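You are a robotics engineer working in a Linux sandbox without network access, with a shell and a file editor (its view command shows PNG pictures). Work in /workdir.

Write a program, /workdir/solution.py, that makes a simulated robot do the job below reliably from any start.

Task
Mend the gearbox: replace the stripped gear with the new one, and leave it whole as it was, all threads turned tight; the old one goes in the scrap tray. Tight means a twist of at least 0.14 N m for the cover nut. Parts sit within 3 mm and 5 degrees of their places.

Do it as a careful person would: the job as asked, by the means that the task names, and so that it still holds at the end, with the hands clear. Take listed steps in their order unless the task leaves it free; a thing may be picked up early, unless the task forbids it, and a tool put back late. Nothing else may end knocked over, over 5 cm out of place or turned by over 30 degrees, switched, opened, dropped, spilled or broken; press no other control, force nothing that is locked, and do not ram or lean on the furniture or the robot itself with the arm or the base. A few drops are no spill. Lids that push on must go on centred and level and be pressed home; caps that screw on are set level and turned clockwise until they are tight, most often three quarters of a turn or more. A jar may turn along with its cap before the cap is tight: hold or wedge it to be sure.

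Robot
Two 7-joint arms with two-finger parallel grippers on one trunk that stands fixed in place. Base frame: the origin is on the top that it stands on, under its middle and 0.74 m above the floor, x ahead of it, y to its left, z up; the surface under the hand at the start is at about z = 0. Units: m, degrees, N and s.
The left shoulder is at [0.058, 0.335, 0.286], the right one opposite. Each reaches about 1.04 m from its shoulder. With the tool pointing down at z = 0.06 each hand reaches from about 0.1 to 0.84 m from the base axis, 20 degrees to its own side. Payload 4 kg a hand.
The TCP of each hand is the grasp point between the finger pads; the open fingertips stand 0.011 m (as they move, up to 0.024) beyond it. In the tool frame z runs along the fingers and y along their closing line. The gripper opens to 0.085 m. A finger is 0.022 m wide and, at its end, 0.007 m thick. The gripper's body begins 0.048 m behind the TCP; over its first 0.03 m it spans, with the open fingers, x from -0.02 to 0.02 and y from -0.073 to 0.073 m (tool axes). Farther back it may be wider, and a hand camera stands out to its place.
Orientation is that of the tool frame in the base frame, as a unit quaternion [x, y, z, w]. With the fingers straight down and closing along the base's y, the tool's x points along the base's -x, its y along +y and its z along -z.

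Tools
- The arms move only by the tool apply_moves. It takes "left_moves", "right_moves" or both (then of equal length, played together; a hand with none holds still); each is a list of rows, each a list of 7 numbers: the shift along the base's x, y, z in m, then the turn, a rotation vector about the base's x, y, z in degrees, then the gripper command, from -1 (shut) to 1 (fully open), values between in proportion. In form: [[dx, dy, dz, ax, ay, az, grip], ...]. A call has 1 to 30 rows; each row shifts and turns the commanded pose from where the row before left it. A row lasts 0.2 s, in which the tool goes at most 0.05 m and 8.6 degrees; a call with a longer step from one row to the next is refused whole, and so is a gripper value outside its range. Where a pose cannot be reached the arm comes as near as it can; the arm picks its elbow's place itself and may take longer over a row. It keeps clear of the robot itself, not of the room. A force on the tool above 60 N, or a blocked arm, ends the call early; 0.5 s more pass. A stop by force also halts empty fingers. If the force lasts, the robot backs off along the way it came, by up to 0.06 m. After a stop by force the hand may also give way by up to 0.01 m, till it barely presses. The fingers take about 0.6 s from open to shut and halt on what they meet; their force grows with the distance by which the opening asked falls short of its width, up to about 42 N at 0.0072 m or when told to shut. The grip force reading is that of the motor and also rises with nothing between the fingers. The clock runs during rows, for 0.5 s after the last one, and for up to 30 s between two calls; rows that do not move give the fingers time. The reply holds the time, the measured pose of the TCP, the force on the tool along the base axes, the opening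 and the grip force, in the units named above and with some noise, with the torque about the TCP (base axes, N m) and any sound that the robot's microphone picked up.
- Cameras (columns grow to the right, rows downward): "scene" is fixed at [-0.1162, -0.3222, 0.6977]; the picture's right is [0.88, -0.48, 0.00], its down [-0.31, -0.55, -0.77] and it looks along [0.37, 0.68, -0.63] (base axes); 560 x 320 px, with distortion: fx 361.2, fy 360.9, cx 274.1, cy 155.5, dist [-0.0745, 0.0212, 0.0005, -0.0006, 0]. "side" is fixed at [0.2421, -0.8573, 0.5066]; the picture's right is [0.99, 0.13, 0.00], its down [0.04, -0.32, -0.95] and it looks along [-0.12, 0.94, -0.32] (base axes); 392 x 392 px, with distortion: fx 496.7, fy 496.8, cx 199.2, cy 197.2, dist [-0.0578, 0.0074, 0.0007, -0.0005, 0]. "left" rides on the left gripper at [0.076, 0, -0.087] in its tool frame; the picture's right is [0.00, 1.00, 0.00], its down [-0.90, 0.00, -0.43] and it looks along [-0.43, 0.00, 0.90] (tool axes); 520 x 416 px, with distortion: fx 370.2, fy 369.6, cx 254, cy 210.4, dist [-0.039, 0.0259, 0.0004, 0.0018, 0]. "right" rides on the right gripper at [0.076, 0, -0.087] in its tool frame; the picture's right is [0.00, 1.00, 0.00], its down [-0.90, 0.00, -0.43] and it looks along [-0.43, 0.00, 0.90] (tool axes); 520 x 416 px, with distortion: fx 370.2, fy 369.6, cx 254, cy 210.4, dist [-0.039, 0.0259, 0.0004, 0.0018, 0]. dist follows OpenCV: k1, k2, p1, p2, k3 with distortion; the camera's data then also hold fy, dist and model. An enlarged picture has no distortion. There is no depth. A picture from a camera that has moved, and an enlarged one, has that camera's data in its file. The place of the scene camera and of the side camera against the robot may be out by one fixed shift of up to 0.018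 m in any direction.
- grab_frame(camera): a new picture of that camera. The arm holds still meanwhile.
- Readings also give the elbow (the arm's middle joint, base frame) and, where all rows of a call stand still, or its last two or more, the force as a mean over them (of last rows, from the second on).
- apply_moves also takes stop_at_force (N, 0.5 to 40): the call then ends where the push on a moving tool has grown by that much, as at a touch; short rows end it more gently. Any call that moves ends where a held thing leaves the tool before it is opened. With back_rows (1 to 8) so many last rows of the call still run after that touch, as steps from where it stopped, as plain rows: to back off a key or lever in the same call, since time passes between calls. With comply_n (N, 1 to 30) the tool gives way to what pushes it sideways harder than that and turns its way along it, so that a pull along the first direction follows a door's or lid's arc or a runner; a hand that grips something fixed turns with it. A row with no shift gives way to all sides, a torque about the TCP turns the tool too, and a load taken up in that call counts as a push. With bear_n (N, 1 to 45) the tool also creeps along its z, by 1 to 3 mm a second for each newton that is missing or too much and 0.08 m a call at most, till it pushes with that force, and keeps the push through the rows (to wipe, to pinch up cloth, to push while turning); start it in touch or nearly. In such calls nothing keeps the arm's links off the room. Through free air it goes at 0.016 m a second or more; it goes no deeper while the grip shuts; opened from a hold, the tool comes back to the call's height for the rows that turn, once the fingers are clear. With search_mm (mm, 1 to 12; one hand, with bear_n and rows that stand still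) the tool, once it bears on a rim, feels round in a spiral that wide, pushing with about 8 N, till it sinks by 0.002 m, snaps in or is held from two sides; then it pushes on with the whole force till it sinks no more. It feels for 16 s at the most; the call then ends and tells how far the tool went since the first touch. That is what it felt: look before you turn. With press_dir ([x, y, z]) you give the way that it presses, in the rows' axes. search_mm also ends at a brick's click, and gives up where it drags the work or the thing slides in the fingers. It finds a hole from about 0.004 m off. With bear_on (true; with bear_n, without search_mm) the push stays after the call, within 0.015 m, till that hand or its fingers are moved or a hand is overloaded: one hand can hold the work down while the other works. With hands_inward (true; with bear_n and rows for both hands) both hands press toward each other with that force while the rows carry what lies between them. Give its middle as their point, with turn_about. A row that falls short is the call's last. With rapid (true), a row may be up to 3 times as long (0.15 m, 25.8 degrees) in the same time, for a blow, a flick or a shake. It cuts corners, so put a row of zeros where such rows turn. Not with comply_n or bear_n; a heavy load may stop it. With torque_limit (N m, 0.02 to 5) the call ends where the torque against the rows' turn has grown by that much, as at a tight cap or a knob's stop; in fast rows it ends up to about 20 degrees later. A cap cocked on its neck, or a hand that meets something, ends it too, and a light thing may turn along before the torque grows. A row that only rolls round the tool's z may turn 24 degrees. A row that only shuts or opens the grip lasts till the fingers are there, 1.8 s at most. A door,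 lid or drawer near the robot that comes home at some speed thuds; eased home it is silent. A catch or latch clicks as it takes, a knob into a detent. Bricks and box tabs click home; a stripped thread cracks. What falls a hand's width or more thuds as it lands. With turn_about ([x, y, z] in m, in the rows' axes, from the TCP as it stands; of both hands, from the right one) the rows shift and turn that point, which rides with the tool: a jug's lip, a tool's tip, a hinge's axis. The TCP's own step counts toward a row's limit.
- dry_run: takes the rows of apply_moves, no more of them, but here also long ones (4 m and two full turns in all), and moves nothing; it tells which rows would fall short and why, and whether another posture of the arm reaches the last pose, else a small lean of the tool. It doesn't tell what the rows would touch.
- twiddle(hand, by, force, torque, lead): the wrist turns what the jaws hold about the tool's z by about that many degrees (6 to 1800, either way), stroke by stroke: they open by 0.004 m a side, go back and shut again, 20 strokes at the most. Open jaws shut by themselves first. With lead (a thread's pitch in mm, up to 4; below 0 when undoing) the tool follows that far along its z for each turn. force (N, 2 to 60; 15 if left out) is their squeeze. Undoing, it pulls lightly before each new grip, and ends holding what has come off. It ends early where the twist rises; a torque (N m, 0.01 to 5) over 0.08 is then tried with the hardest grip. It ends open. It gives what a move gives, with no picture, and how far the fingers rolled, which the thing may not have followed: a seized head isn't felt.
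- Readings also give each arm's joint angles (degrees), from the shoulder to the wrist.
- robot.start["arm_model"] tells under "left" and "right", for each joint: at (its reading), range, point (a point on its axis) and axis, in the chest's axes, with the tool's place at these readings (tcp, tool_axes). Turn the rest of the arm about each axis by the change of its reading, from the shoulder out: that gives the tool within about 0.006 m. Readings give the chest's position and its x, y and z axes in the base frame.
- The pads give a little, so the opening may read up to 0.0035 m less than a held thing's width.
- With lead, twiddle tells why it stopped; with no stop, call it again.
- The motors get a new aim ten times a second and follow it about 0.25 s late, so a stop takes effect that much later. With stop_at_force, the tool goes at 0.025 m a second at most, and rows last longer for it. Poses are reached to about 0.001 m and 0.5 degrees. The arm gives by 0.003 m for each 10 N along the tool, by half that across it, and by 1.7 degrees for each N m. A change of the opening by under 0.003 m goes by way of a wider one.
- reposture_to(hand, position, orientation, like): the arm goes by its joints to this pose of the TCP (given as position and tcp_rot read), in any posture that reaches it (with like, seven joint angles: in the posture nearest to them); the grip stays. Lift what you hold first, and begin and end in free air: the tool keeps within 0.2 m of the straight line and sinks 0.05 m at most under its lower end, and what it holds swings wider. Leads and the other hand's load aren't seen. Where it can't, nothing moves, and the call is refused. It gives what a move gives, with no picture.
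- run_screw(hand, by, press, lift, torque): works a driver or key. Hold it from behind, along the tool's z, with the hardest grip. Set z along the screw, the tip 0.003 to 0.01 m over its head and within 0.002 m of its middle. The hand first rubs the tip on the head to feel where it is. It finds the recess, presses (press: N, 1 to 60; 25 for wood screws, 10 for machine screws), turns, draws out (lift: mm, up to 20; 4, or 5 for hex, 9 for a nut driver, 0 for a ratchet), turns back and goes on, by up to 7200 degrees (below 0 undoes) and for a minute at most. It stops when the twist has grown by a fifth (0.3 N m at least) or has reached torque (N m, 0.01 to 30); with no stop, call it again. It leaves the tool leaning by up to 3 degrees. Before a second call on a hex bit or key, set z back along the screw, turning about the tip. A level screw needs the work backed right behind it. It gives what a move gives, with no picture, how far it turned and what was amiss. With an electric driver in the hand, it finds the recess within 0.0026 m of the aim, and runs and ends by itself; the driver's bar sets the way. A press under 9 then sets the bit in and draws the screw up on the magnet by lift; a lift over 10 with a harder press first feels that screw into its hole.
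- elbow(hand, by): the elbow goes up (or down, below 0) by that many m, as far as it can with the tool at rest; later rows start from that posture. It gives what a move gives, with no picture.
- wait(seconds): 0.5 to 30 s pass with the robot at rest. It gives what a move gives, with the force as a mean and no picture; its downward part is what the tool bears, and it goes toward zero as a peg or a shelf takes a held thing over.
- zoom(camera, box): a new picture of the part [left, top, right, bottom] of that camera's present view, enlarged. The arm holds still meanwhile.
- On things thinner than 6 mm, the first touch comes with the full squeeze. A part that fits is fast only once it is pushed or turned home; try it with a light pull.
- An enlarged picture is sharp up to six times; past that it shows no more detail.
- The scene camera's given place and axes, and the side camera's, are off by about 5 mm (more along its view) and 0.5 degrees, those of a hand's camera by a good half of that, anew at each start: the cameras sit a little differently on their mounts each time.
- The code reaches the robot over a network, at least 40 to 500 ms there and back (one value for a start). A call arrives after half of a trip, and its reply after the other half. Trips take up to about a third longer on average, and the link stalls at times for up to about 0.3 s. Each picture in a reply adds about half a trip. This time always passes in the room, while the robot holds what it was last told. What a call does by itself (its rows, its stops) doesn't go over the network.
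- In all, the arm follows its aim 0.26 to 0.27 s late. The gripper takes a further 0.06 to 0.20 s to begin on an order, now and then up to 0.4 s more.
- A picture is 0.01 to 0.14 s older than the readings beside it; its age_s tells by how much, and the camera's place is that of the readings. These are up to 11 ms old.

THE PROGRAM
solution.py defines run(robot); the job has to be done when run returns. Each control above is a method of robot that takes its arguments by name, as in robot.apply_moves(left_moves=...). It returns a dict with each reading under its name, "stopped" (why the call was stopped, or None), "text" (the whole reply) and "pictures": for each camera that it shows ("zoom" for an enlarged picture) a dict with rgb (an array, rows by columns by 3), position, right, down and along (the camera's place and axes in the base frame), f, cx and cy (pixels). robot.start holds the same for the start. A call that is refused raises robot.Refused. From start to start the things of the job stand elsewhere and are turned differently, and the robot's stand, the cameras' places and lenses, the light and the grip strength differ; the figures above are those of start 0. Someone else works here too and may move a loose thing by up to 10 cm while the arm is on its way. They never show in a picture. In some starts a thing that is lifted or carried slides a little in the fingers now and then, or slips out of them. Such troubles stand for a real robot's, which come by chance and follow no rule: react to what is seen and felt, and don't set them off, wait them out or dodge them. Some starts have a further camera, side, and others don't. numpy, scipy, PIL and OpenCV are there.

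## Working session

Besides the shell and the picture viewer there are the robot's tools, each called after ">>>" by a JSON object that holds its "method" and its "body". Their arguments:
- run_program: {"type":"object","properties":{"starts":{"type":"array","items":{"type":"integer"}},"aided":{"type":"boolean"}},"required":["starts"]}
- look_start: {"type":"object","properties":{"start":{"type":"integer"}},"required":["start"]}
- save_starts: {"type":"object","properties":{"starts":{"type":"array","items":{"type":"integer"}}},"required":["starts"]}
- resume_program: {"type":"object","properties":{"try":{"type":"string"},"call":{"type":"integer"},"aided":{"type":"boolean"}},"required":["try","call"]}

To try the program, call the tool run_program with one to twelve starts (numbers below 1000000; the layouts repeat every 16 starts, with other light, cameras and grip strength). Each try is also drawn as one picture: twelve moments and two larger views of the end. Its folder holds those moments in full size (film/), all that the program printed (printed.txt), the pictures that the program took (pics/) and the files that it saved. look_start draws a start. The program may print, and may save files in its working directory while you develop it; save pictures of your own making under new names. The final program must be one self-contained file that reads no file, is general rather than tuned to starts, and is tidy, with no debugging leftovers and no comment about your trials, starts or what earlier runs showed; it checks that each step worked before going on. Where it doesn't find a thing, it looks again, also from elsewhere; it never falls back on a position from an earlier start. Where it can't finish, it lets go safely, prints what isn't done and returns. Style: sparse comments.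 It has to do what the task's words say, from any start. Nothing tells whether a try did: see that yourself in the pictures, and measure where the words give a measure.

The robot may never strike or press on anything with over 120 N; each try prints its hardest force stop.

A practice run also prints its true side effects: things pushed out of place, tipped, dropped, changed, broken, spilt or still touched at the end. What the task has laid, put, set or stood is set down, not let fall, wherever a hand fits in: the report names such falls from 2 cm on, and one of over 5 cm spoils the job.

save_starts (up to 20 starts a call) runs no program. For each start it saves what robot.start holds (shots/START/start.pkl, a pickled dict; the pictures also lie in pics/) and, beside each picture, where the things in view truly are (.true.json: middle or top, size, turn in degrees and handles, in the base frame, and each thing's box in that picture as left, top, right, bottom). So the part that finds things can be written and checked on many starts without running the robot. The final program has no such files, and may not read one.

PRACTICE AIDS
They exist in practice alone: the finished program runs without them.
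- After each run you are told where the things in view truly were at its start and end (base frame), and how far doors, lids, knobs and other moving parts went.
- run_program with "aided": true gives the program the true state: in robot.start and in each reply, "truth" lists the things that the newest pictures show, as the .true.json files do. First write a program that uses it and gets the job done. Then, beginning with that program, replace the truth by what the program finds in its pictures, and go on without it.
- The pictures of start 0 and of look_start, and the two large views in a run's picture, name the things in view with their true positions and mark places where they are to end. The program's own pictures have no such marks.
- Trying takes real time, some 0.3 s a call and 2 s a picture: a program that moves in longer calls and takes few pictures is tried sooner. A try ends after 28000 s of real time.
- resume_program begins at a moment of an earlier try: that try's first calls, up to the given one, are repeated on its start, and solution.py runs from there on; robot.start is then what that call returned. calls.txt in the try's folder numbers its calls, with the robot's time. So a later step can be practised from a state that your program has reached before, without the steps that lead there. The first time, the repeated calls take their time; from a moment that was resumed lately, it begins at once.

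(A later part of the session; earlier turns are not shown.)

View /workdir/tmp/a.png

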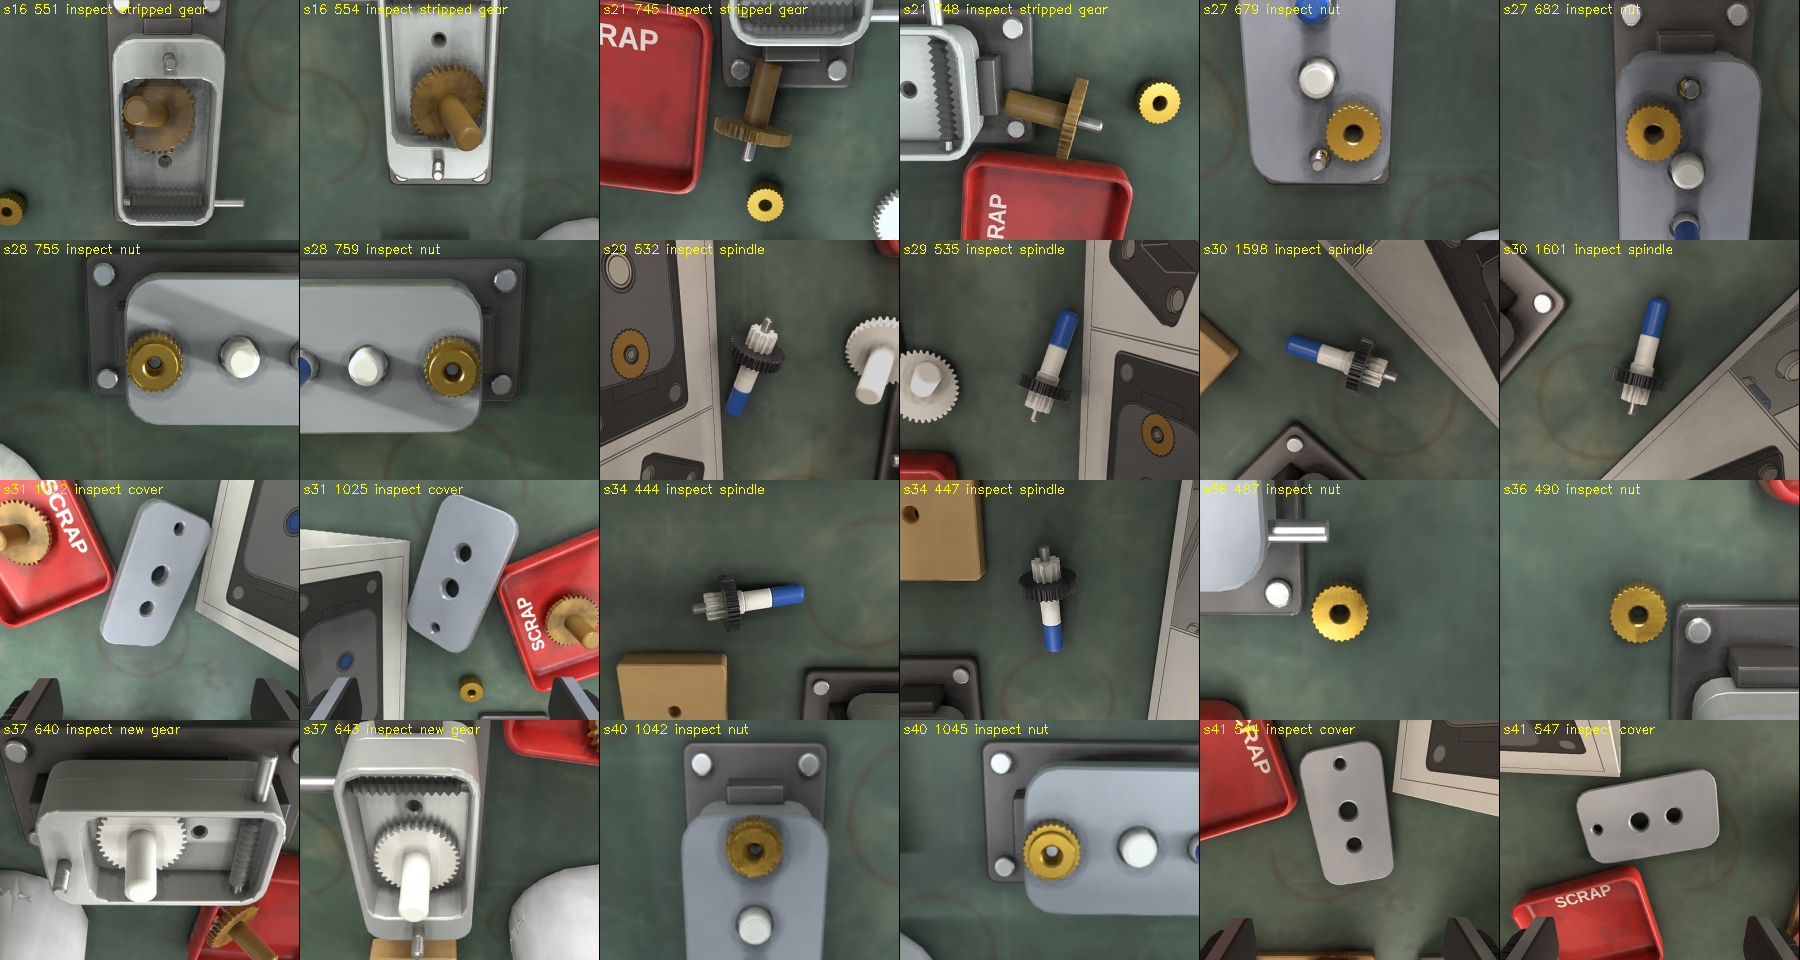

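```bash
cd /workdir; wc -l src/*.py; cat dev/build.sh; cat src/a_base.py
```

```text
  398 src/a_base.py
  221 src/b_view.py
  126 src/c_sight.py
  773 src/d_job.py
 1518 total
#!/bin/bash
cd /workdir; cat src/a_base.py src/b_view.py src/c_sight.py src/d_job.py $@ dev/trace2.py dev/trace.py > solution.py; python3 -m py_compile solution.py
"""Mends the gearbox with the right arm, guided by the camera on its hand."""
import math
from contextlib import suppress
from dataclasses import dataclass
from functools import cached_property
from itertools import islice

import cv2
import numpy as np
from scipy.spatial import ConvexHull
from scipy.spatial.transform import Rotation

UP = np.array([0.0, 0.0, 1.0])
RISE = np.array([0.0, 0.0, 1.0, 0.0, 0.0, 0.0])
DOWN = np.diag([-1.0, 1.0, -1.0])


class Trouble(Exception):
    """A step has failed and may be tried again."""


class NoWay(Trouble):
    """The hand cannot get where it is wanted."""


class Stuck(Exception):
    """The job cannot go on."""


# Geometry

def turn(vector):
    return Rotation.from_rotvec(vector, degrees=True).as_matrix()


def attitude(yaw, lean=0.0, roll=0.0):
    """The tool's axes. A positive lean raises the camera's side; roll tips the closing line."""
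    return turn([0, 0, yaw]) @ DOWN @ turn([roll, 0, 0]) @ turn([0, lean, 0])


def wrap(angle, period=360.0):
    return (angle + period / 2) % period - period / 2


def bearing(y, x):
    return math.degrees(math.atan2(y, x))


def distance(a, b):
    return float(np.linalg.norm(np.subtract(a, b)))


class Frame:
    def __init__(self, p=(0, 0, 0), R=None):
        self.p = np.array(p, float)
        self.R = np.eye(3) if R is None else np.array(R, float)

    @classmethod
    def upright(cls, p, heading=0.0):
        return cls(p, turn([0, 0, heading]))

    @classmethod
    def of_hand(cls, pose):
        return cls(pose[:3], attitude(*pose[3:]))

    @classmethod
    def of_camera(cls, picture):
        return cls(picture["position"], np.array([picture[axis] for axis in ("right", "down", "along")]).T)

    def __call__(self, points):
        return np.asarray(points, float) @ self.R.T + self.p

    def __mul__(self, other):
        return Frame(self(other.p), self.R @ other.R)

    def inverse(self):
        return Frame(-self.p @ self.R, self.R.T)

    def nudged(self, step, axes):
        """Shifted (m) along the given axes and turned (radians) about them."""
        return Frame(self.p + axes @ step[:3], Rotation.from_rotvec(axes @ step[3:]).as_matrix() @ self.R)

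    @property
    def heading(self):
        return bearing(-self.R[0, 1], self.R[1, 1])

    @property
    def tilt(self):
        return math.degrees(math.acos(np.clip(self.R[2, 2], -1, 1)))


def block(x, y, z, step=0.005):
    axes = [np.linspace(a, b, math.ceil(abs(b - a) / step) + 1) for a, b in (x, y, z)]
    return np.stack(np.meshgrid(*axes), -1).reshape(-1, 3)


def ring(radius, z, count=24):
    a = np.arange(count) * 2 * np.pi / count
    return np.stack([radius * np.cos(a), radius * np.sin(a), np.full(count, z)], 1)


def disc(radius):
    return cv2.getStructuringElement(cv2.MORPH_ELLIPSE, (2 * radius + 1,) * 2)


# Models of the things and of the hand

@dataclass(frozen=True, eq=False)
class Solid:
    """A convex piece of a thing, in one colour."""
    colour: str
    corners: np.ndarray


@dataclass(frozen=True)
class Hold:
    """A way to grip a part."""
    width: float
    opening: float
    contact: float  # height on the part
    depth: float  # of the fingertips beyond that


@dataclass(frozen=True, eq=False)
class Part:
    name: str
    shape: tuple
    holds: tuple = ()
    seat: tuple = (0, 0, 0)  # in the gearbox's axes
    entry: float = 0.0  # how far it is guided into its seat
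    rests: tuple = (0,)  # tilts at which it lies still

    @cached_property
    def corners(self):
        return np.vstack([solid.corners for solid in self.shape])

    @cached_property
    def middle(self):
        return (self.corners.min(0) + self.corners.max(0)) / 2

    @cached_property
    def radius(self):
        return float(np.linalg.norm(self.corners - self.middle, axis=1).max())

    @cached_property
    def points(self):
        main = self.shape[0].corners
        inner = block(*zip(0.75 * main.min(0)[:2], 0.75 * main.max(0)[:2]), (main[:, 2].min(),) * 2, 0.009)
        return np.vstack([self.corners[::2], inner])


def lathe(colour, *profile, at=(0, 0)):
    """A round solid from (radius, height) pairs in mm."""
    return Solid(colour, np.vstack([ring(r, z) + [*at, 0] for r, z in profile]) / 1000)


def slab(colour, length, width, corner, *heights):
    """A plate with round corners, in mm."""
    arc = ring(corner, 0, 16) @ turn([0, 0, 11.25])
    outline = arc + np.sign(arc) * [length / 2 - corner, width / 2 - corner, 0]
    return Solid(colour, np.vstack([outline + z * UP for z in heights]) / 1000)


def gear(name, colour, radius):
    shape = (lathe(colour, (radius, 13), (radius, 17.5)), lathe(colour, (5.9, 17.5), (5.9, 47), (4.9, 48)),
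             lathe(colour, (4.9, 48)), lathe("steel", (2.5, 0), (2.5, 13)))
    holds = (Hold(0.012, 0.022, 0.039, 0.009), Hold(radius / 500, 0.045, 0.0153, 0.007))
    return Part(name, shape, holds, (0.007, 0, 0.022), 0.012, (0, 37, 112))


OLD_GEAR = gear("stripped gear", "brown", 17.7)
NEW_GEAR = gear("new gear", "white", 18.3)
SPINDLE = Part("spindle",
               (lathe("blue", (5, 42), (5, 57.3), (3.5, 59)), lathe("blue", (3.5, 59)), lathe("white", (5, 22), (5, 42)),
                lathe("dark", (13.8, 17), (13.8, 22)), lathe("white", (6.7, 7), (6.7, 17)), lathe("steel", (2, 0), (2, 7))),
               (Hold(0.01, 0.021, 0.048, 0.011), Hold(0.0276, 0.036, 0.0195, 0.007)), (-0.017, 0, 0.027), 0.007, (0, 104))
COVER = Part("cover",
             (slab("grey", 96, 54.4, 12, 2, 6.8), slab("grey", 94.3, 52.7, 11.5, 8),
              *(lathe("hole", (r, 7.3), at=(x, 0)) for x, r in ((-17, 5.5), (7, 6.5), (38, 3.3)))),
             (Hold(0.054, 0.066, 0.0045, 0.0035),), (0, 0, 0.054), 0.018)
NUT = Part("nut",
           (lathe("brass", (9.7, 3.7), (9.7, 14)), lathe("brass", (9.6, 14)), lathe("brass", (7.8, 0), (7.8, 3.7)),
            lathe("hole", (3.3, 13.8))),
           (Hold(0.02, 0.028, 0.008, 0.006),), (0.038, 0, 0.062), 0.003, (0, 90))
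TRAY = Part("scrap tray", (slab("red", 100, 85, 10, 3, 25),))
GEARBOX = Part("gearbox", tuple(Solid(solid.colour, solid.corners + part.seat)
                                for part in (SPINDLE, NUT, COVER) for solid in part.shape[:2]))
TRAY_SIZE, TRAY_HOLLOW, TRAY_FLOOR, TRAY_RIM = (0.1, 0.085), (0.084, 0.069), 0.004, 0.025
BASE_SIZE, HOUSING_SIZE, HOUSING_RIM = (0.14, 0.07), (0.094, 0.052), 0.054
STUD_TOP, PITCH = 0.071, 0.001
NUT_OFFSET = 0.002  # from the middle of the pads; it keeps the wrist off the left arm's column
HAND_CAMERA = (0.0763, 0.0, -0.0864)


def tip_reach(width):
    return float(np.interp(width, [0.02, 0.03, 0.04, 0.054, 0.07, 0.085],
                           [0.0243, 0.0237, 0.0224, 0.0201, 0.0164, 0.0112]))


def hand_points(width):
    tip, half = tip_reach(width), width / 2
    side = np.vstack([block((-0.011, 0.011), (half, half + 0.007), (tip - 0.006, tip), 0.006),
                      block((-0.011, 0.011), (half, half + 0.014), (tip - 0.035, tip - 0.011), 0.012),
                      block((-0.02, 0.02), (half, half + 0.03), (tip - 0.055, tip - 0.042), 0.014),
                      block((-0.02, 0.02), (0.0, 0.064 + 0.1 * width), (-0.08, -0.05), 0.016)])
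    camera = [block((0.03, 0.1), (-0.025, 0.025), (-0.12, -0.08), 0.025),
              block((0.03, 0.085), (-0.048, 0.048), (-0.17, -0.14), 0.03)]
    wrist = [ring(0.047, -z, 16) for z in np.arange(0.08, 0.37, 0.04)]
    return np.vstack([side, side * [1, -1, 1]] + camera + wrist)


def finger_pieces(width):
    tip, half = tip_reach(width), width / 2
    boxes = (((-0.011, 0.011), (half - 0.001, half + 0.009), (tip - 0.04, tip + 0.0005)),
             ((-0.012, 0.012), (half + 0.003, half + 0.018), (tip - 0.05, tip - 0.01)),
             ((-0.021, 0.021), (half + 0.004, half + 0.04), (tip - 0.065, tip - 0.04)))
    pieces = [block(*box, 1.0) for box in boxes]
    return pieces + [piece * [1, -1, 1] for piece in pieces]


class Terrain:
    """Heights of all that stands on the bench."""
    CELL, LOW, SHAPE = 0.002, np.array([-0.16, -0.3]), (330, 480)
    XY = LOW + CELL * np.stack(np.indices(SHAPE), -1)
    TALLEST = 0.27

    def __init__(self, bare):
        """Where the bench has not been seen, something is taken to rise steeply, and to go on rising towards the back."""
        _, labels, patches, _ = cv2.connectedComponentsWithStats(np.uint8(bare))
        unknown = cv2.morphologyEx(np.uint8(~bare | (patches[labels, cv2.CC_STAT_AREA] < 1500)), cv2.MORPH_OPEN, disc(2))
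        depth = np.minimum(cv2.distanceTransform(unknown, cv2.DIST_L2, 5), 500)
        back = self.SHAPE[0] - 40
        behind = np.arange(self.SHAPE[0])[:, None] - back + np.argmin(unknown[back::-1], 0)
        behind = cv2.dilate(np.float32(behind * unknown), np.ones((1, 11), np.uint8))
        self.height = np.float32(np.minimum(0.016 * unknown + 2 * self.CELL * np.maximum(depth, behind), self.TALLEST))
        self.grown = {}

    @classmethod
    def inside(cls, frame, size):
        return (np.abs((cls.XY - frame.p[:2]) @ turn([0, 0, frame.heading])[:2, :2]) <= np.array(size) / 2).all(-1)

    @classmethod
    def within(cls, centre, radius):
        return np.linalg.norm(cls.XY - centre[:2], axis=-1) <= radius

    def add(self, cells, top):
        self.height[cells] = np.maximum(self.height[cells], top)
        self.grown = {}

    def add_solid(self, corners):
        cells = ((self.XY >= corners[:, :2].min(0)) & (self.XY <= corners[:, :2].max(0))).all(-1)
        planes = ConvexHull(np.vstack([corners, corners * [1, 1, 0] - 0.01 * UP])).equations
        beyond = self.XY[cells] @ planes[:, :2].T + planes[:, 3]
        roof = planes[:, 2] > 0.01
        walls = np.abs(planes[:, 2]) <= 0.01
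        self.add(cells, (-beyond[:, roof] / planes[roof, 2]).min(1) * (beyond[:, walls] <= 0).all(1))

    def gap(self, points, margin):
        """The least height of the points above all that stands within the margin of them."""
        radius = round(margin / self.CELL)
        if radius not in self.grown:
            self.grown[radius] = cv2.dilate(self.height, disc(radius))
        index = np.clip(np.rint((points[..., :2] - self.LOW) / self.CELL).astype(int), 0, np.array(self.SHAPE) - 1)
        return (points[..., 2] - self.grown[radius][index[..., 0], index[..., 1]]).min(-1)


# Motion

class Arm:
    """The right arm. A pose is x, y, z, yaw, lean and roll; the yaw counts on past half a turn."""

    def __init__(self, robot):
        self.robot, self.reply, self.command = robot, robot.start, 1.0
        self.left_model = robot.start["arm_model"]["left"]
        self.left_base = np.array(self.left_model["point"][0][:2])
        model = robot.start["arm_model"]["right"]
        shoulder, elbow, wrist = np.array(model["point"])[[1, 3, 5]]
        self.shoulder, self.wrist = shoulder + robot.start["chest position"], -distance(wrist, model["tcp"]) * UP
        self.span = distance(shoulder, elbow) + distance(elbow, wrist) - 0.008

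    @property
    def frame(self):
        return Frame(self.reply["right_position"], Rotation.from_quat(self.reply["right_tcp_rot"]).as_matrix())

    @property
    def pose(self):
        return self.pose_of(self.frame)

    @property
    def width(self):
        return self.reply["right_grip_width"]

    @property
    def stopped(self):
        return bool(self.reply["stopped"])

    def pose_of(self, frame):
        wrist, R = self.reply["right_joint angles"][6] - 100.0, frame.R
        return np.r_[frame.p, wrist + wrap(frame.heading - wrist), bearing(R[2, 0], -R[2, 2]),
                     bearing(-R[2, 1], math.hypot(R[0, 1], R[1, 1]))]

    def row(self, shift=(0, 0, 0), twist=0.0):
        return [*shift, 0, 0, twist, self.command]

    def stroke(self, angle, rise, step=12):
        """Rows that turn the hand about the nut between its pads."""
        shares = np.linspace(0, 1, max(1, math.ceil(abs(angle) / step)) + 1)
        path = [turn([0, 0, angle * share]) @ self.frame.R[:, 0] * NUT_OFFSET + rise * share * UP for share in shares]
        return [self.row(shift, angle * shares[1]) for shift in np.diff(path, axis=0)]

    def play(self, rows, **options):
        """Plays the rows; false if a stop or the arm's reach cut them short."""
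        rows = np.array(rows, float).tolist()
        for k in range(0, len(rows), 30):
            self.reply = self.robot.apply_moves(right_moves=rows[k:k + 30], **options)
            if self.stopped or "out of reach" in self.reply["text"]:
                return False
        return True

    def wait(self, seconds):
        self.reply = self.robot.wait(seconds=seconds)

    def set_opening(self, width):
        self.command = float(np.clip(width / 0.0425 - 1, -1, 1))

    def grip(self, width):
        before = self.command
        self.set_opening(width)
        if self.command != before:
            self.play([self.row()])

    def rows_through(self, poses, step, angle=8.0):
        rows, last = [], self.pose
        for pose in poses:
            change = np.asarray(pose, float) - last
            if rows and np.abs(change).max() < 1e-6:
                continue
            turning = math.hypot(change[3], change[4]) + abs(change[5])
            n = max(1, math.ceil(max(np.linalg.norm(change[:3]) / step, turning / angle)))
            turns = [attitude(*(last + change * k / n)[3:]) for k in range(n + 1)]
            rows += [[*(change[:3] / n), *Rotation.from_matrix(b @ a.T).as_rotvec(degrees=True), self.command]
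                     for a, b in zip(turns, turns[1:])]
            last = last + change
        return rows

    def follow(self, poses, step=0.03, **options):
        return self.play(self.rows_through(poses, step), **options)

    def shift(self, by, step=0.01, **options):
        n = max(1, math.ceil(np.linalg.norm(by) / step))
        return self.play([self.row(np.array(by) / n)] * n, **options)

    def settle(self, pose, tolerance=0.0007):
        for _ in range(4):
            error = pose[:3] - self.frame.p
            if np.linalg.norm(error * [1, 1, 0.6]) < tolerance:
                return
            self.shift(0.8 * error)

    def may_reach(self, pose, points=np.zeros((1, 3))):
        """A quick test: the arm is long enough, and the points on the hand miss the left arm's column."""
        hand = Frame.of_hand(pose)
        return (distance(hand(self.wrist), self.shoulder) < self.span
                and np.linalg.norm(hand(points)[:, :2] - self.left_base, axis=1).min() > 0.046)

    def reaches(self, poses):
        if not all(self.may_reach(pose) for pose in poses[1:]):
            return False
        for coarse in (1, 1.5, 2, 3, 5, 10):
            rows = np.array(self.rows_through(poses, 0.03 * coarse, 8.0 * coarse), float).tolist()
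            if len(rows) <= 30:
                break
        try:
            return "fall short" not in self.robot.dry_run(right_moves=rows)["text"]
        except self.robot.Refused:
            return False

    def left_turns(self, target):
        """The steps in which the left arm turns till it points away from the target."""
        away, hand = self.left_base - target[:2], self.reply["left_position"][:2] - self.left_base
        now, goal = bearing(hand[1], hand[0]), np.clip(bearing(away[1], away[0]) % 360, 85, 170)
        change = wrap(goal - now)
        return goal - np.linspace(change, 0, math.ceil(abs(change) / 45) + 1)[1:] if abs(change) > 12 else []

    def left_away(self, target):
        model = self.left_model
        for angle in self.left_turns(target):
            joints = [-float(angle), 15, 0, 80, 0, 85, -90]
            tool = Frame(self.reply["chest position"])
            for at, point, axis, value in zip(model["at"], model["point"], model["axis"], joints):
                Q = turn(np.array(axis) / np.linalg.norm(axis) * (value - at))
                tool = tool * Frame(point - Q @ point, Q)
            tool = tool * Frame(model["tcp"], np.array(model["tool_axes"]).T)
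            try:
                self.reply = self.robot.reposture_to(hand="left", position=tool.p.tolist(), like=joints,
                                                     orientation=Rotation.from_matrix(tool.R).as_quat().tolist())
            except self.robot.Refused:
                return
```

```bash
cd /workdir; cat src/d_job.py | head -520
```

```text
# The job

ORDER = (OLD_GEAR, NEW_GEAR, SPINDLE, COVER, NUT)
HUB = np.array([0.19, 0.12])
HEADROOM = 0.055  # over the bench; below it the hand feels its way
TOURS = (((0.22, 0.02, -180, 8), (0.22, 0.22, -180, 8), (0.22, 0.36, -190, 0), (0.2, 0.12, -255, 8), (0.2, 0.16, -105, 8)),
         ((0.1, 0.1, -100, 0), (0.3, 0.42, -130, 0), (0.24, 0.44, -200, -15), (0.3, 0.2, -200, -15),
          (0.14, 0.14, -270, 0), (0.24, -0.1, -200, 0)))


def strain(lean):
    return lean / 75 if lean > 0 else -lean / 48


class Job:
    def __init__(self, robot):
        self.arm = Arm(robot)
        self.sight = Sight(robot, self.arm)
        self.bare, self.box = np.zeros(Terrain.SHAPE, bool), None
        self.places, self.load, self.hold, self.grasp = {}, None, None, None
        self.done, self.parked, self.missing = set(), {NEW_GEAR}, []
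        self.failed_grips, self.failed_spots = [], []

    # Finding a way

    def terrain(self, gripped=None):
        ground = Terrain(self.bare)
        ground.add(ground.within(np.zeros(2), 0.055), 0.13)
        if self.box is not None:
            housing = ground.inside(self.box, HOUSING_SIZE)
            ground.add(ground.inside(self.box, BASE_SIZE), 0.03)
            ground.add(housing, 0.042)
            ground.add(housing & ~ground.inside(self.box * Frame([-0.008, 0, 0]), (0.07, 0.045)), HOUSING_RIM)
            ground.add(ground.within(self.box([-0.036, -0.035, 0]), 0.01), 0.055)
            ground.add(ground.within(self.box(NUT.seat), 0.003), STUD_TOP)
        for part, frame in self.places.items():
            if part is TRAY:
                ground.add(ground.inside(frame, TRAY_SIZE), TRAY_FLOOR)
                ground.add(ground.inside(frame, TRAY_SIZE) & ~ground.inside(frame, TRAY_HOLLOW), TRAY_RIM)
            elif part is not self.load:
                for solid in part.shape:
                    if part is not gripped or np.ptp(solid.corners[:, 1]) > self.hold.width + 0.002:
                        ground.add_solid(frame(solid.corners))
        return ground

    def admits(self, ground, pose, points):
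        """Whether the hand has room in this pose: the fingers barely, the rest with some to spare."""
        world, fingers = Frame.of_hand(pose)(points), points[:, 2] > -0.03
        return (self.arm.may_reach(pose, points) and ground.gap(world[fingers], 0.002) > 0.0003
                and ground.gap(world[~fingers], 0.006) > 0.004)

    def body(self):
        points = hand_points(self.arm.width)
        return points if self.load is None else np.vstack([points, self.grasp(self.load.points)])

    def route(self, ground, goal, then):
        """Poses that lead up, across and down towards the goal, clear of all things and within reach."""
        here, body = self.arm.pose, self.body()
        there = Frame.of_hand(goal)(body)
        if ground.gap(there, 0.004) < 0.003 or not self.arm.may_reach(goal, body):
            return None
        above = goal + RISE * max(0.0, HEADROOM - there[:, 2].min())
        hub_before, hub_after = np.r_[HUB, 0, here[3:]], np.r_[HUB, 0, goal[3:]]
        ways = ([], [np.r_[goal[:3], here[3:]]], [np.r_[here[:3], goal[3:]]], [hub_after], [hub_before],
                [hub_before, np.r_[HUB, 0, here[3], 0, 0], np.r_[HUB, 0, goal[3], 0, 0], hub_after])
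        routes = []
        for rank, way in enumerate(ways):
            legs = np.array([here, *way, goal]) * (1 - RISE)
            samples = np.vstack([np.linspace(a, b, 2 + int(np.abs((b - a) / [0.008, 0.008, 1, 6, 6, 6]).max()))
                                 for a, b in zip(legs, legs[1:])])
            swept = np.vstack([Frame.of_hand(sample)(body) for sample in samples])
            level = max(min(here[2], above[2]), 0.007 - ground.gap(swept, 0.006), HEADROOM - swept[:, 2].min())
            legs[:, 2] = np.maximum(level, [here[2], *[level] * len(way), above[2]])
            routes.append((level + 0.003 * rank, [*legs, above]))
        for _, poses in sorted(routes, key=lambda route: route[0]):
            if self.arm.reaches([*poses, goal, *then]):
                return poses
        return None

    def go(self, goal, then=(), ground=None):
        """Goes to the pose if it and those that follow can be reached."""
        arm, goal = self.arm, np.array(goal, float)
        poses = self.route(ground or self.terrain(), goal, then)
        if poses is None:
            return False
        arrived = arm.follow(poses, 0.03 if self.load is None else 0.02)
        if arrived and poses[-1][2] > goal[2] + 0.001:
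            arrived = arm.follow([goal], 0.005, stop_at_force=4)
        self.check_load()
        if arm.stopped:
            raise Trouble("the hand was stopped on its way")
        return arrived and distance(arm.frame.p, goal[:3]) < 0.015

    def retreat(self):
        return any(self.go(np.r_[HUB, height, self.arm.pose[3], 0, 0]) for height in (0.14, 0.19))

    def make_room(self, point):
        arm = self.arm
        if distance(point[:2], arm.left_base) < 0.22 and len(arm.left_turns(point)):
            if distance(arm.frame.p[:2], arm.left_base) < 0.18:
                self.retreat()
            arm.left_away(point)

    # Finding things

    def load_pieces(self):
        return [] if self.load is None else [self.grasp(solid.corners) for solid in self.load.shape]

    def tour(self, poses):
        TR.tag = 'tour'
        return self.sight.views([self.sight.snap(load=self.load_pieces()) for pose in poses if self.go(pose)])

    def overview(self, stations):
        height = 0.29 if self.load is None else 0.34
        return self.tour([(x, y, height, yaw, lean, 0) for x, y, yaw, lean in stations])

    def circle(self, point, gap, half=None):
        """Views of the point from up to three sides."""
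        shots, taken, ground = [], [], self.terrain()
        yaws = sorted(range(-270, 1, 45), key=lambda yaw: abs(yaw - self.arm.pose[3]))
        for spread, lean in ((80, 0), (80, -25), (40, 0), (40, 25), (40, -25)):
            for yaw in yaws:
                pose = np.r_[point - attitude(yaw, lean) @ [0.03, 0, gap], yaw, lean, 0]
                if len(shots) < 3 and all(abs(yaw - other) > spread for other in taken) and self.go(pose, ground=ground):
                    taken.append(yaw)
                    shots.append(self.sight.snap(point if half else None, half, self.load_pieces()))
                    yield shots[-1]

    def spots(self, part, upright):
        """Where the first solid of a thing could be."""
        height = part.shape[0].corners[:, 2].mean()
        grid = block((-0.08, 0.46), (-0.25, 0.62), (height, height) if upright else (0.005, 0.085), 0.005)
        ground = Terrain(self.bare)
        plausible = ground.gap(grid[:, None] * [1, 1, 0], 0.0) > -0.15
        return grid[plausible & (self.terrain().gap(grid[:, None], 0.02) < 0.06)]

    def inspect(self, part, guess):
        """Measures from close by a thing in any position; gives its frame and score."""
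        self.places[part], load, found = guess, self.load_pieces(), []
        point, gap = guess(part.middle), 0.1 if self.load is None else 0.15
        self.make_room(point)
        TR.tag = 'inspect ' + part.name
        if next(self.circle(point, gap), None) is not None:
            self.sight.await_rest(part, guess, load)
            views = self.sight.views(list(self.circle(point, gap, part.radius + 0.03)))
            height = part.shape[0].corners[:, 2].mean()
            heights = (height, height) if part is TRAY else (max(0.004, point[2] - 0.035), point[2] + 0.035)
            spots = block(*zip(point[:2] - 0.05, point[:2] + 0.05), heights, 0.004)
            found = self.sight.search(part, views, spots, 3, part is TRAY)
            if found and part is not TRAY:
                found[0] = max(found[0], self.sight.resting(part, views, found[0][0]), key=lambda fit: fit[1])
        del self.places[part]
        note('inspect', part.name, [('%.2f' % item[1], ERR(part, item[0])) for item in found])
        return found[0][:2] if found else (guess, 0.0)

    def find(self, part):
        note('== find', part.name)
        if self.load is None:
            self.arm.grip(0.085)
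        last = self.places.pop(part, None)
        best, score = last, 0.0
        for stations, enough in ((None, 0.5), (TOURS[0], 0.48), (TOURS[1], 0.44), (TOURS[0], 0.38)):
            if stations is not None:
                views = self.overview(stations)
            elif last is not None:
                TR.tag = 'around ' + part.name
                views = self.sight.views(list(self.circle(last.p * [1, 1, 0], 0.21)))
            else:
                continue
            self.bare |= self.sight.bare_bench(views)
            guesses = self.sight.search(part, views, self.spots(part, part is TRAY), 6, part is TRAY, (0.008, 0.005, 0.003))
            note('guesses', [('%.2f %.2f' % item[1:], ERR(part, item[0])) for item in guesses[:4]])
            tried = []
            for guess, outline, colour in guesses:
                fresh = all(distance(guess(part.middle), point) > 0.03 for point in tried)
                if score < enough and outline * colour > 0.04 and fresh and len(tried) < 2:
                    tried.append(guess(part.middle))
                    best, score = max((best, score), self.inspect(part, guess), key=lambda fit: fit[1])
            if score >= enough:
                return self.register(part, best)
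        raise Stuck(f"the {part.name} is nowhere to be seen")

    def register(self, part, frame):
        for floor in (0.0, TRAY_FLOOR, *[COVER.seat[2]] * (part is COVER)):
            if frame.tilt < 4 and abs(frame.p[2] - floor) < 0.002:
                frame = Frame.upright([*(frame(part.middle) - part.middle)[:2], floor], frame.heading)
        footprint = Terrain(np.ones(Terrain.SHAPE, bool))
        for solid in part.shape:
            footprint.add_solid(frame(solid.corners))
        self.bare |= cv2.dilate(np.uint8(footprint.height > 0), disc(2)) > 0
        self.places[part] = frame
        if part in self.missing:
            self.missing.remove(part)
        self.review(part)

    def review(self, part):
        if part in ORDER and part is not NUT:
            (self.done.add if self.is_home(part) else self.done.discard)(part)

    def miss(self, part):
        if part not in self.missing:
            self.missing.append(part)

    def is_seated(self, part):
        off = (self.box * Frame(part.seat)).inverse() * self.places[part]
        if part is COVER:
            return off.tilt < 3 and distance(off(SPINDLE.seat), SPINDLE.seat) < 0.0022 and distance(off(NUT.seat), NUT.seat) < 0.0022
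        if part is NUT:
            return off.tilt < 12 and np.linalg.norm(off.p[:2]) < 0.003 and -0.003 < off.p[2] < 0.011
        return off.tilt < 8 and np.linalg.norm(off.p) < 0.0025

    def is_home(self, part):
        if part is not OLD_GEAR:
            return self.is_seated(part)
        middle = self.places[TRAY].inverse()(self.places[part](part.middle))
        return bool((np.abs(middle) < [TRAY_HOLLOW[0] / 2, TRAY_HOLLOW[1] / 2, 0.033]).all())

    def look(self, part):
        """Updates the place of a thing under the hand; false if it is not there."""
        TR.tag = 'look ' + part.name
        pinned = part in (OLD_GEAR, NEW_GEAR, SPINDLE) and self.is_seated(part)
        guess = Frame(self.box(part.seat), self.places[part].R) if pinned else self.places[part]
        seen = self.sight.look(part, guess, pinned, self.load_pieces())
        if seen is None:
            self.miss(part)
        else:
            self.places[part] = seen
        return seen is not None

    def calibrate(self):
        """Measures the gearbox from all sides, and with it how the camera sits on its mount."""
        self.make_room(self.box(NUT.seat))
        TR.tag = 'box'
        stations = ((-90, 0, 0.14), (-135, 0, 0.12), (-180, 20, 0.19), (-225, -15, 0.13), (-270, 0, 0.14))
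        views = self.sight.views([self.sight.snap(self.box([0.005, 0, 0.06]), 0.06) for yaw, lean, z in stations
                                  if self.go((*self.box.p[:2], z, yaw, lean, 0))])
        if len(views) < 3:
            return False
        self.box, score = align(GEARBOX.shape, self.box, views, [0.01, 0.01, 0, 0, 0, 0.1],
                                (0.008, 0.005, 0.003, 0.002, 0.0012), [0.003, 0.003, 0.004, 0.006, 0.006, 0.006])
        note('calibrated', len(views), score, self.box.p, self.box.heading, self.sight.mount)
        if score < 0.45:
            self.sight.mount[:] = 0
        return score >= 0.45

    def survey(self):
        self.arm.left_away(HUB + [0, 0.12])
        views = []
        for stations in (*TOURS, TOURS[0]):
            views += self.overview(stations)
            self.bare = self.sight.bare_bench(views)
            for frame, _, _ in self.sight.search(GEARBOX, views, self.spots(GEARBOX, True), 6, True, (0.008, 0.005, 0.003))[:1]:
                self.box = frame
                self.bare |= Terrain.inside(frame, BASE_SIZE)
                self.places = {part: frame * Frame(part.seat) for part in (OLD_GEAR, SPINDLE, COVER, NUT)}
                if self.calibrate():
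                    return self.chart(views)
            self.box, self.places = None, {}
        raise Stuck("the gearbox is nowhere to be seen")

    def chart(self, views):
        self.bare = self.sight.bare_bench(views) | Terrain.inside(self.box, np.add(BASE_SIZE, 0.008))
        self.places = {part: self.box * Frame(part.seat) for part in self.places}
        for part in (TRAY, NEW_GEAR):
            for view in views:
                view.maps.clear()
            found = self.sight.search(part, views, self.spots(part, True), 6, True, (0.008, 0.005, 0.003, 0.002))
            note('chart', part.name, [('%.2f %.2f' % item[1:], ERR(part, item[0])) for item in found[:2]])
            if found and found[0][1] > 0.3 and found[0][2] > 0.35:
                self.register(part, found[0][0])
            else:
                self.miss(part)

    # Picking up

    def grips(self, part):
        """Attitudes of the hand that close square across the part, the handiest first."""
        frame, now = self.places[part], self.arm.pose[3]
        axis, options = frame.R[:, 2], []
        first = frame.heading if part is COVER else bearing(axis[1], axis[0]) if frame.tilt > 8 else self.box.heading
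        square = np.cross(axis, turn([0, 0, first])[:, 0] if frame.tilt < 45 else -UP)
        square = frame.R[:, 1] if part is COVER else square / np.linalg.norm(square)
        for angle in np.arange(0, 360, 180 if part is COVER else 15 if frame.tilt < 60 else 7.5):
            closing = turn(axis * angle) @ square
            yaw, roll = (bearing(-closing[0], closing[1]) + 290) % 360 - 290, -math.degrees(math.asin(closing[2]))
            if abs(roll) > 31:
                continue
            along = attitude(yaw, 0, roll).T @ -axis
            straight = bearing(along[0], along[2])
            for lean in (straight + np.arange(-25, 26, 12.5) if frame.tilt < 8 else np.arange(-35, 66, 10)):
                slant = wrap(lean - straight)
                ends = [1.5 * strain(slant) if frame.tilt < 60 else strain(slant)]
                ends += [strain(wrap(slant + side * rest)) + 0.1 for rest in part.rests[1:] for side in (-1, 1)
                         if rest < frame.tilt - 40]
                cost = max(strain(lean), min(ends)) + abs(roll) / 60 + (abs(yaw - now) + abs(yaw + 240) / 2) / 2000
                cost += 0.4 * (part is COVER and abs(wrap(yaw - frame.heading)) > 90)
                cost += sum(p is part and abs(yaw - y) < 25 and abs(lean - l) < 15 for p, y, l in self.failed_grips)
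                options.append((cost, yaw, lean, roll))
        return [option[1:] for option in sorted(options)]

    def grip_pose(self, frame, angles, offset=0.0, depth=None):
        pad = [offset, 0, tip_reach(self.hold.width) - (depth or self.hold.depth)]
        return np.r_[frame(self.hold.contact * UP) - attitude(*angles) @ pad, angles]

    def approaches(self, part, ground):
        """Poses over the part, each with the one in which to close, that leave the hand room."""
        frame, around, opened = self.places[part], self.terrain(part), hand_points(self.hold.opening)
        fingers = np.vstack([opened, hand_points(self.hold.width)])
        for angles in self.grips(part):
            corner = -0.0065 * np.sign(angles[1])
            pads = ((0, None), (0, 0.005), (corner / 2, 0.005), (corner, 0.0045))[:4 if frame.tilt > 20 else 1]
            poses = [self.grip_pose(frame, angles, *pad) for pad in pads]
            for pose in [pose for pose in poses if self.admits(around, pose, fingers)][:1]:
                hover = pose - np.r_[0.03 * attitude(*angles)[:, 2], 0, 0, 0]
                hover += RISE * np.clip(0.006 - ground.gap(Frame.of_hand(hover)(opened), 0.004), 0, 0.04)
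                if all(self.admits(around, between, opened) for between in np.linspace(hover, pose, 8)):
                    yield hover, pose

    def approach(self, part):
        ground = self.terrain()
        for self.hold in part.holds:
            for hover, pose in islice(self.approaches(part, ground), 30):
                self.arm.grip(self.hold.opening)
                if self.go(hover, [pose], ground):
                    return hover, pose
        self.miss(part)
        raise NoWay(f"the {part.name} is out of reach")

    def take_hold(self, part, frame):
        """Notes the part as held; the pads have centred and squared it."""
        held = self.arm.frame.inverse() * frame
        R = turn([0, -bearing(held.R[0, 2], -held.R[2, 2]), 0]) @ DOWN
        if part is COVER and held.R[1, 1] < 0:
            R = R @ turn([0, 0, 180])
        self.load, self.grasp = part, Frame(held(self.hold.contact * UP) * [1, 0, 1] - self.hold.contact * R[:, 2], R)
        self.done.discard(part)
        self.parked.discard(part)

    def pick(self, part):
        arm = self.arm
        note('== pick', part.name)
        for _ in range(4):
            planned = self.places[part]
            self.make_room(planned.p)
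            hover, pose = self.approach(part)
            if not self.look(part):
                raise Trouble(f"the {part.name} is not where it was")
            seen = self.places[part]
            if np.linalg.norm(seen(part.corners) - planned(part.corners), axis=1).max() < 0.005:
                break
        else:
            self.miss(part)
            raise Trouble(f"the {part.name} keeps moving")
        hover, pose = (arm.pose_of(seen * planned.inverse() * Frame.of_hand(old)) for old in (hover, pose))
        arm.follow([hover])
        arm.settle(hover, 0.001)
        if arm.follow([pose], 0.005, stop_at_force=4):
            arm.settle(pose)
        if distance(arm.frame.p, pose[:3]) < 0.0035:
            arm.grip(0.0)
            if abs(arm.width - self.hold.width) < 0.003:
                self.take_hold(part, seen)
                TR.tag = 'held ' + part.name
                self.grasp = self.sight.held(part, self.hold, self.grasp, False)
                return self.draw(0.038 if seen.p[2] > 0.015 else 0.01)
            arm.grip(self.hold.opening)
        self.failed_grips.append((part, *pose[3:5]))
        arm.follow([hover], 0.01)
        raise Trouble(f"no hold on the {part.name}")

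    def lose_load(self, how):
        part, self.load = self.load, None
        self.places[part] = self.arm.frame * self.grasp
        self.miss(part)
        raise Trouble(f"the {part.name} {how}")

    def check_load(self):
        if self.load is not None and self.arm.width < self.hold.width - 0.004:
            self.lose_load("has slipped out")

    def draw(self, by):
        """Lifts the load clear; if it sticks, it is lowered and let go."""
        arm, top = self.arm, self.arm.pose[2] + by
        for options in ({"stop_at_force": 10}, {"stop_at_force": 15, "comply_n": 2}):
            arm.shift((top - arm.pose[2]) * UP, 0.004, **options)
            self.check_load()
            if arm.pose[2] > top - 0.003:
                return
            arm.play([arm.row()] * 5, comply_n=1)
        arm.shift((top - by - arm.pose[2]) * UP, 0.003, stop_at_force=3)
        arm.grip(self.hold.opening)
        self.lose_load("sticks")

    # Putting down

    @property
    def slant(self):
        """The hand's lean that holds the load upright."""
        return bearing(self.grasp.R[0, 2], -self.grasp.R[2, 2])

    def hold_pose(self, point, yaw, tilt=0.0):
        """The pose that puts the load at the point; the cover is kept square to the yaw."""
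        angles = [yaw, wrap(self.slant + tilt), 0.0]
        if self.load is COVER:
            angles[0] -= wrap(Frame(R=attitude(0, self.slant) @ self.grasp.R).heading, 180)
        pose = np.r_[point - attitude(*angles) @ self.grasp.p, angles]
        return pose + RISE * max(0.0, 0.0008 - Frame.of_hand(pose)(hand_points(self.hold.width))[:, 2].min())

    def ways_to(self, point):
        now = self.arm.pose[3]
        if self.load is COVER:
            yaws = np.arange(-720, 361, 360) + self.box.heading + 180 * (self.grasp.R[1, 1] < 0)
        else:
            yaws = np.arange(-720, 361, 15) + self.box.heading
        return [(point, yaw, 0) for yaw in sorted(yaws[(yaws > -292) & (yaws < 80)], key=lambda yaw: abs(yaw - now) + abs(yaw + 240) / 2)]

    def free_spots(self):
        """Ways to set the load down on the bench, upright if it can be and else as it would lie."""
        part, ground = self.load, self.terrain()
        for other, frame in self.places.items():
            if other is TRAY:
                ground.add(ground.inside(frame, TRAY_SIZE), TRAY_RIM)
            elif other is not part and other in (NEW_GEAR, NUT):
                ground.add(ground.within(frame(other.middle), other.radius + 0.008), 0.05)
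        for point in self.failed_spots:
            ground.add(ground.within(point, 0.035), 0.05)
        grid = block((0.0, 0.34), (-0.14, 0.48), (0, 0), 0.01)
        for rest in part.rests:
            options, tried = [], []
            for tilt in {rest, -rest}:
                if strain(wrap(self.slant + tilt)) > 1.15:
                    continue
                for yaw in range(-270, -89 if abs(self.slant) < 30 else 61, 15 if part is COVER else 30):
                    R = attitude(yaw, self.slant + tilt) @ self.grasp.R
                    origin = -(part.corners @ R.T)[:, 2].min() * UP if rest else np.zeros(3)
                    hand = Frame.of_hand(self.hold_pose(origin, yaw, tilt))
                    thing = (hand * self.grasp)(part.points)
                    near = grid[ground.gap(grid[:, None] + thing, 0.008) > -0.002]
                    points = np.vstack([hand(hand_points(self.hold.opening + 0.01)), thing]) + 0.003 * UP
                    room = sum(ground.gap(near[:, None] + points, margin) > 0 for margin in (0.006, 0.012, 0.018, 0.024))
                    cost = np.linalg.norm(near - self.box.p, axis=1) - 0.03 * room + abs(yaw - self.arm.pose[3]) * 0.0003
                    cost += 2 * np.maximum(0, 0.2 - np.linalg.norm(near[:, :2] - self.arm.left_base, axis=1))
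                    cost += 4 * np.maximum(0, 0.06 - near[:, 0])
                    options += [(c, yaw, tilt, *spot) for c, spot in zip(cost[room > 0], near[room > 0] + origin)]
            for _, yaw, tilt, *point in sorted(options):
                if all(distance(point, other) > 0.03 or abs(yaw - other_yaw) > 30 for other, other_yaw in tried):
                    tried.append((point, yaw))
                    yield np.array(point), yaw, tilt
                    if len(tried) > 20:
                        break

    def bring(self, ways, above):
        """Carries the load over the first of the places that can be reached, and checks how it sits in the fingers."""
        part, ground = self.load, self.terrain()
        fingers = np.vstack([hand_points(self.hold.opening), hand_points(self.hold.width)])
        for way in ways:
            pose = self.hold_pose(*way)
            hover = pose + above * RISE
            hover += RISE * np.clip(0.006 - ground.gap(Frame.of_hand(hover)(self.body()), 0.004), 0, 0.04)
            if self.admits(ground, pose, fingers) and self.go(hover, [pose], ground):
                TR.tag = 'held ' + part.name
                self.grasp = self.sight.held(part, self.hold, self.grasp, True)
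                return way
        raise NoWay(f"there is no way to put the {part.name} down")

    def lower(self, way, entry):
        """Lowers the load till it rests, letting it find its guide; true if it got all the way down."""
        arm, goal = self.arm, self.hold_pose(*way)
        mouth = goal + (entry + 0.003) * RISE

        def short():
            self.check_load()
            return arm.pose[2] - goal[2]

        if arm.follow([mouth], 0.005, stop_at_force=4):
            arm.settle(mouth, 0.0004)
            arm.shift(-(short() + 0.003) * UP, 0.002, stop_at_force=3)
        if entry:
            arm.play([arm.row()] * 12, bear_n=5, comply_n=1.5, press_dir=[0, 0, -1])
            if 0.002 < short() < entry + 0.002:
                note('SEARCH', 1000 * short())
                arm.play([arm.row()] * 2, bear_n=8, search_mm=4, press_dir=[0, 0, -1])
        note('short', 1000 * short())
        return abs(short()) < (0.002 if entry else 0.0035)

    def release(self):
        part, arm = self.load, self.arm
        frame = arm.frame * self.grasp
        arm.grip(self.hold.opening)
        self.load = None
        self.register(part, frame)
        arm.shift(0.03 * UP)
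        if self.look(part):
            self.review(part)

    def set_down(self):
        part = self.load
        note('== set down', part.name)
        way = self.bring(self.free_spots(), 0.05)
        if not self.lower(way, 0):
            self.arm.shift(0.03 * UP)
            before, self.grasp = self.grasp, self.sight.held(part, self.hold, self.grasp, True)
            if distance(before.p, self.grasp.p) < 0.002 or not self.lower(way, 0):
                self.failed_spots.append(way[0])
                raise Trouble(f"the {part.name} does not come down to the bench")
        self.release()
        if way[2]:
            self.miss(part)

    def put_in(self, host, offset, entry):
        """Puts the load in the tray or in the parked cover, wherever that is by now."""
        note('== put in', host.name)
        for _ in range(4):
            point = self.places[host](offset)
            self.make_room(point)
            way = self.bring(self.ways_to(point), 0.045)
            if not self.look(host):
                raise Trouble(f"the {host.name} is not where it was")
```

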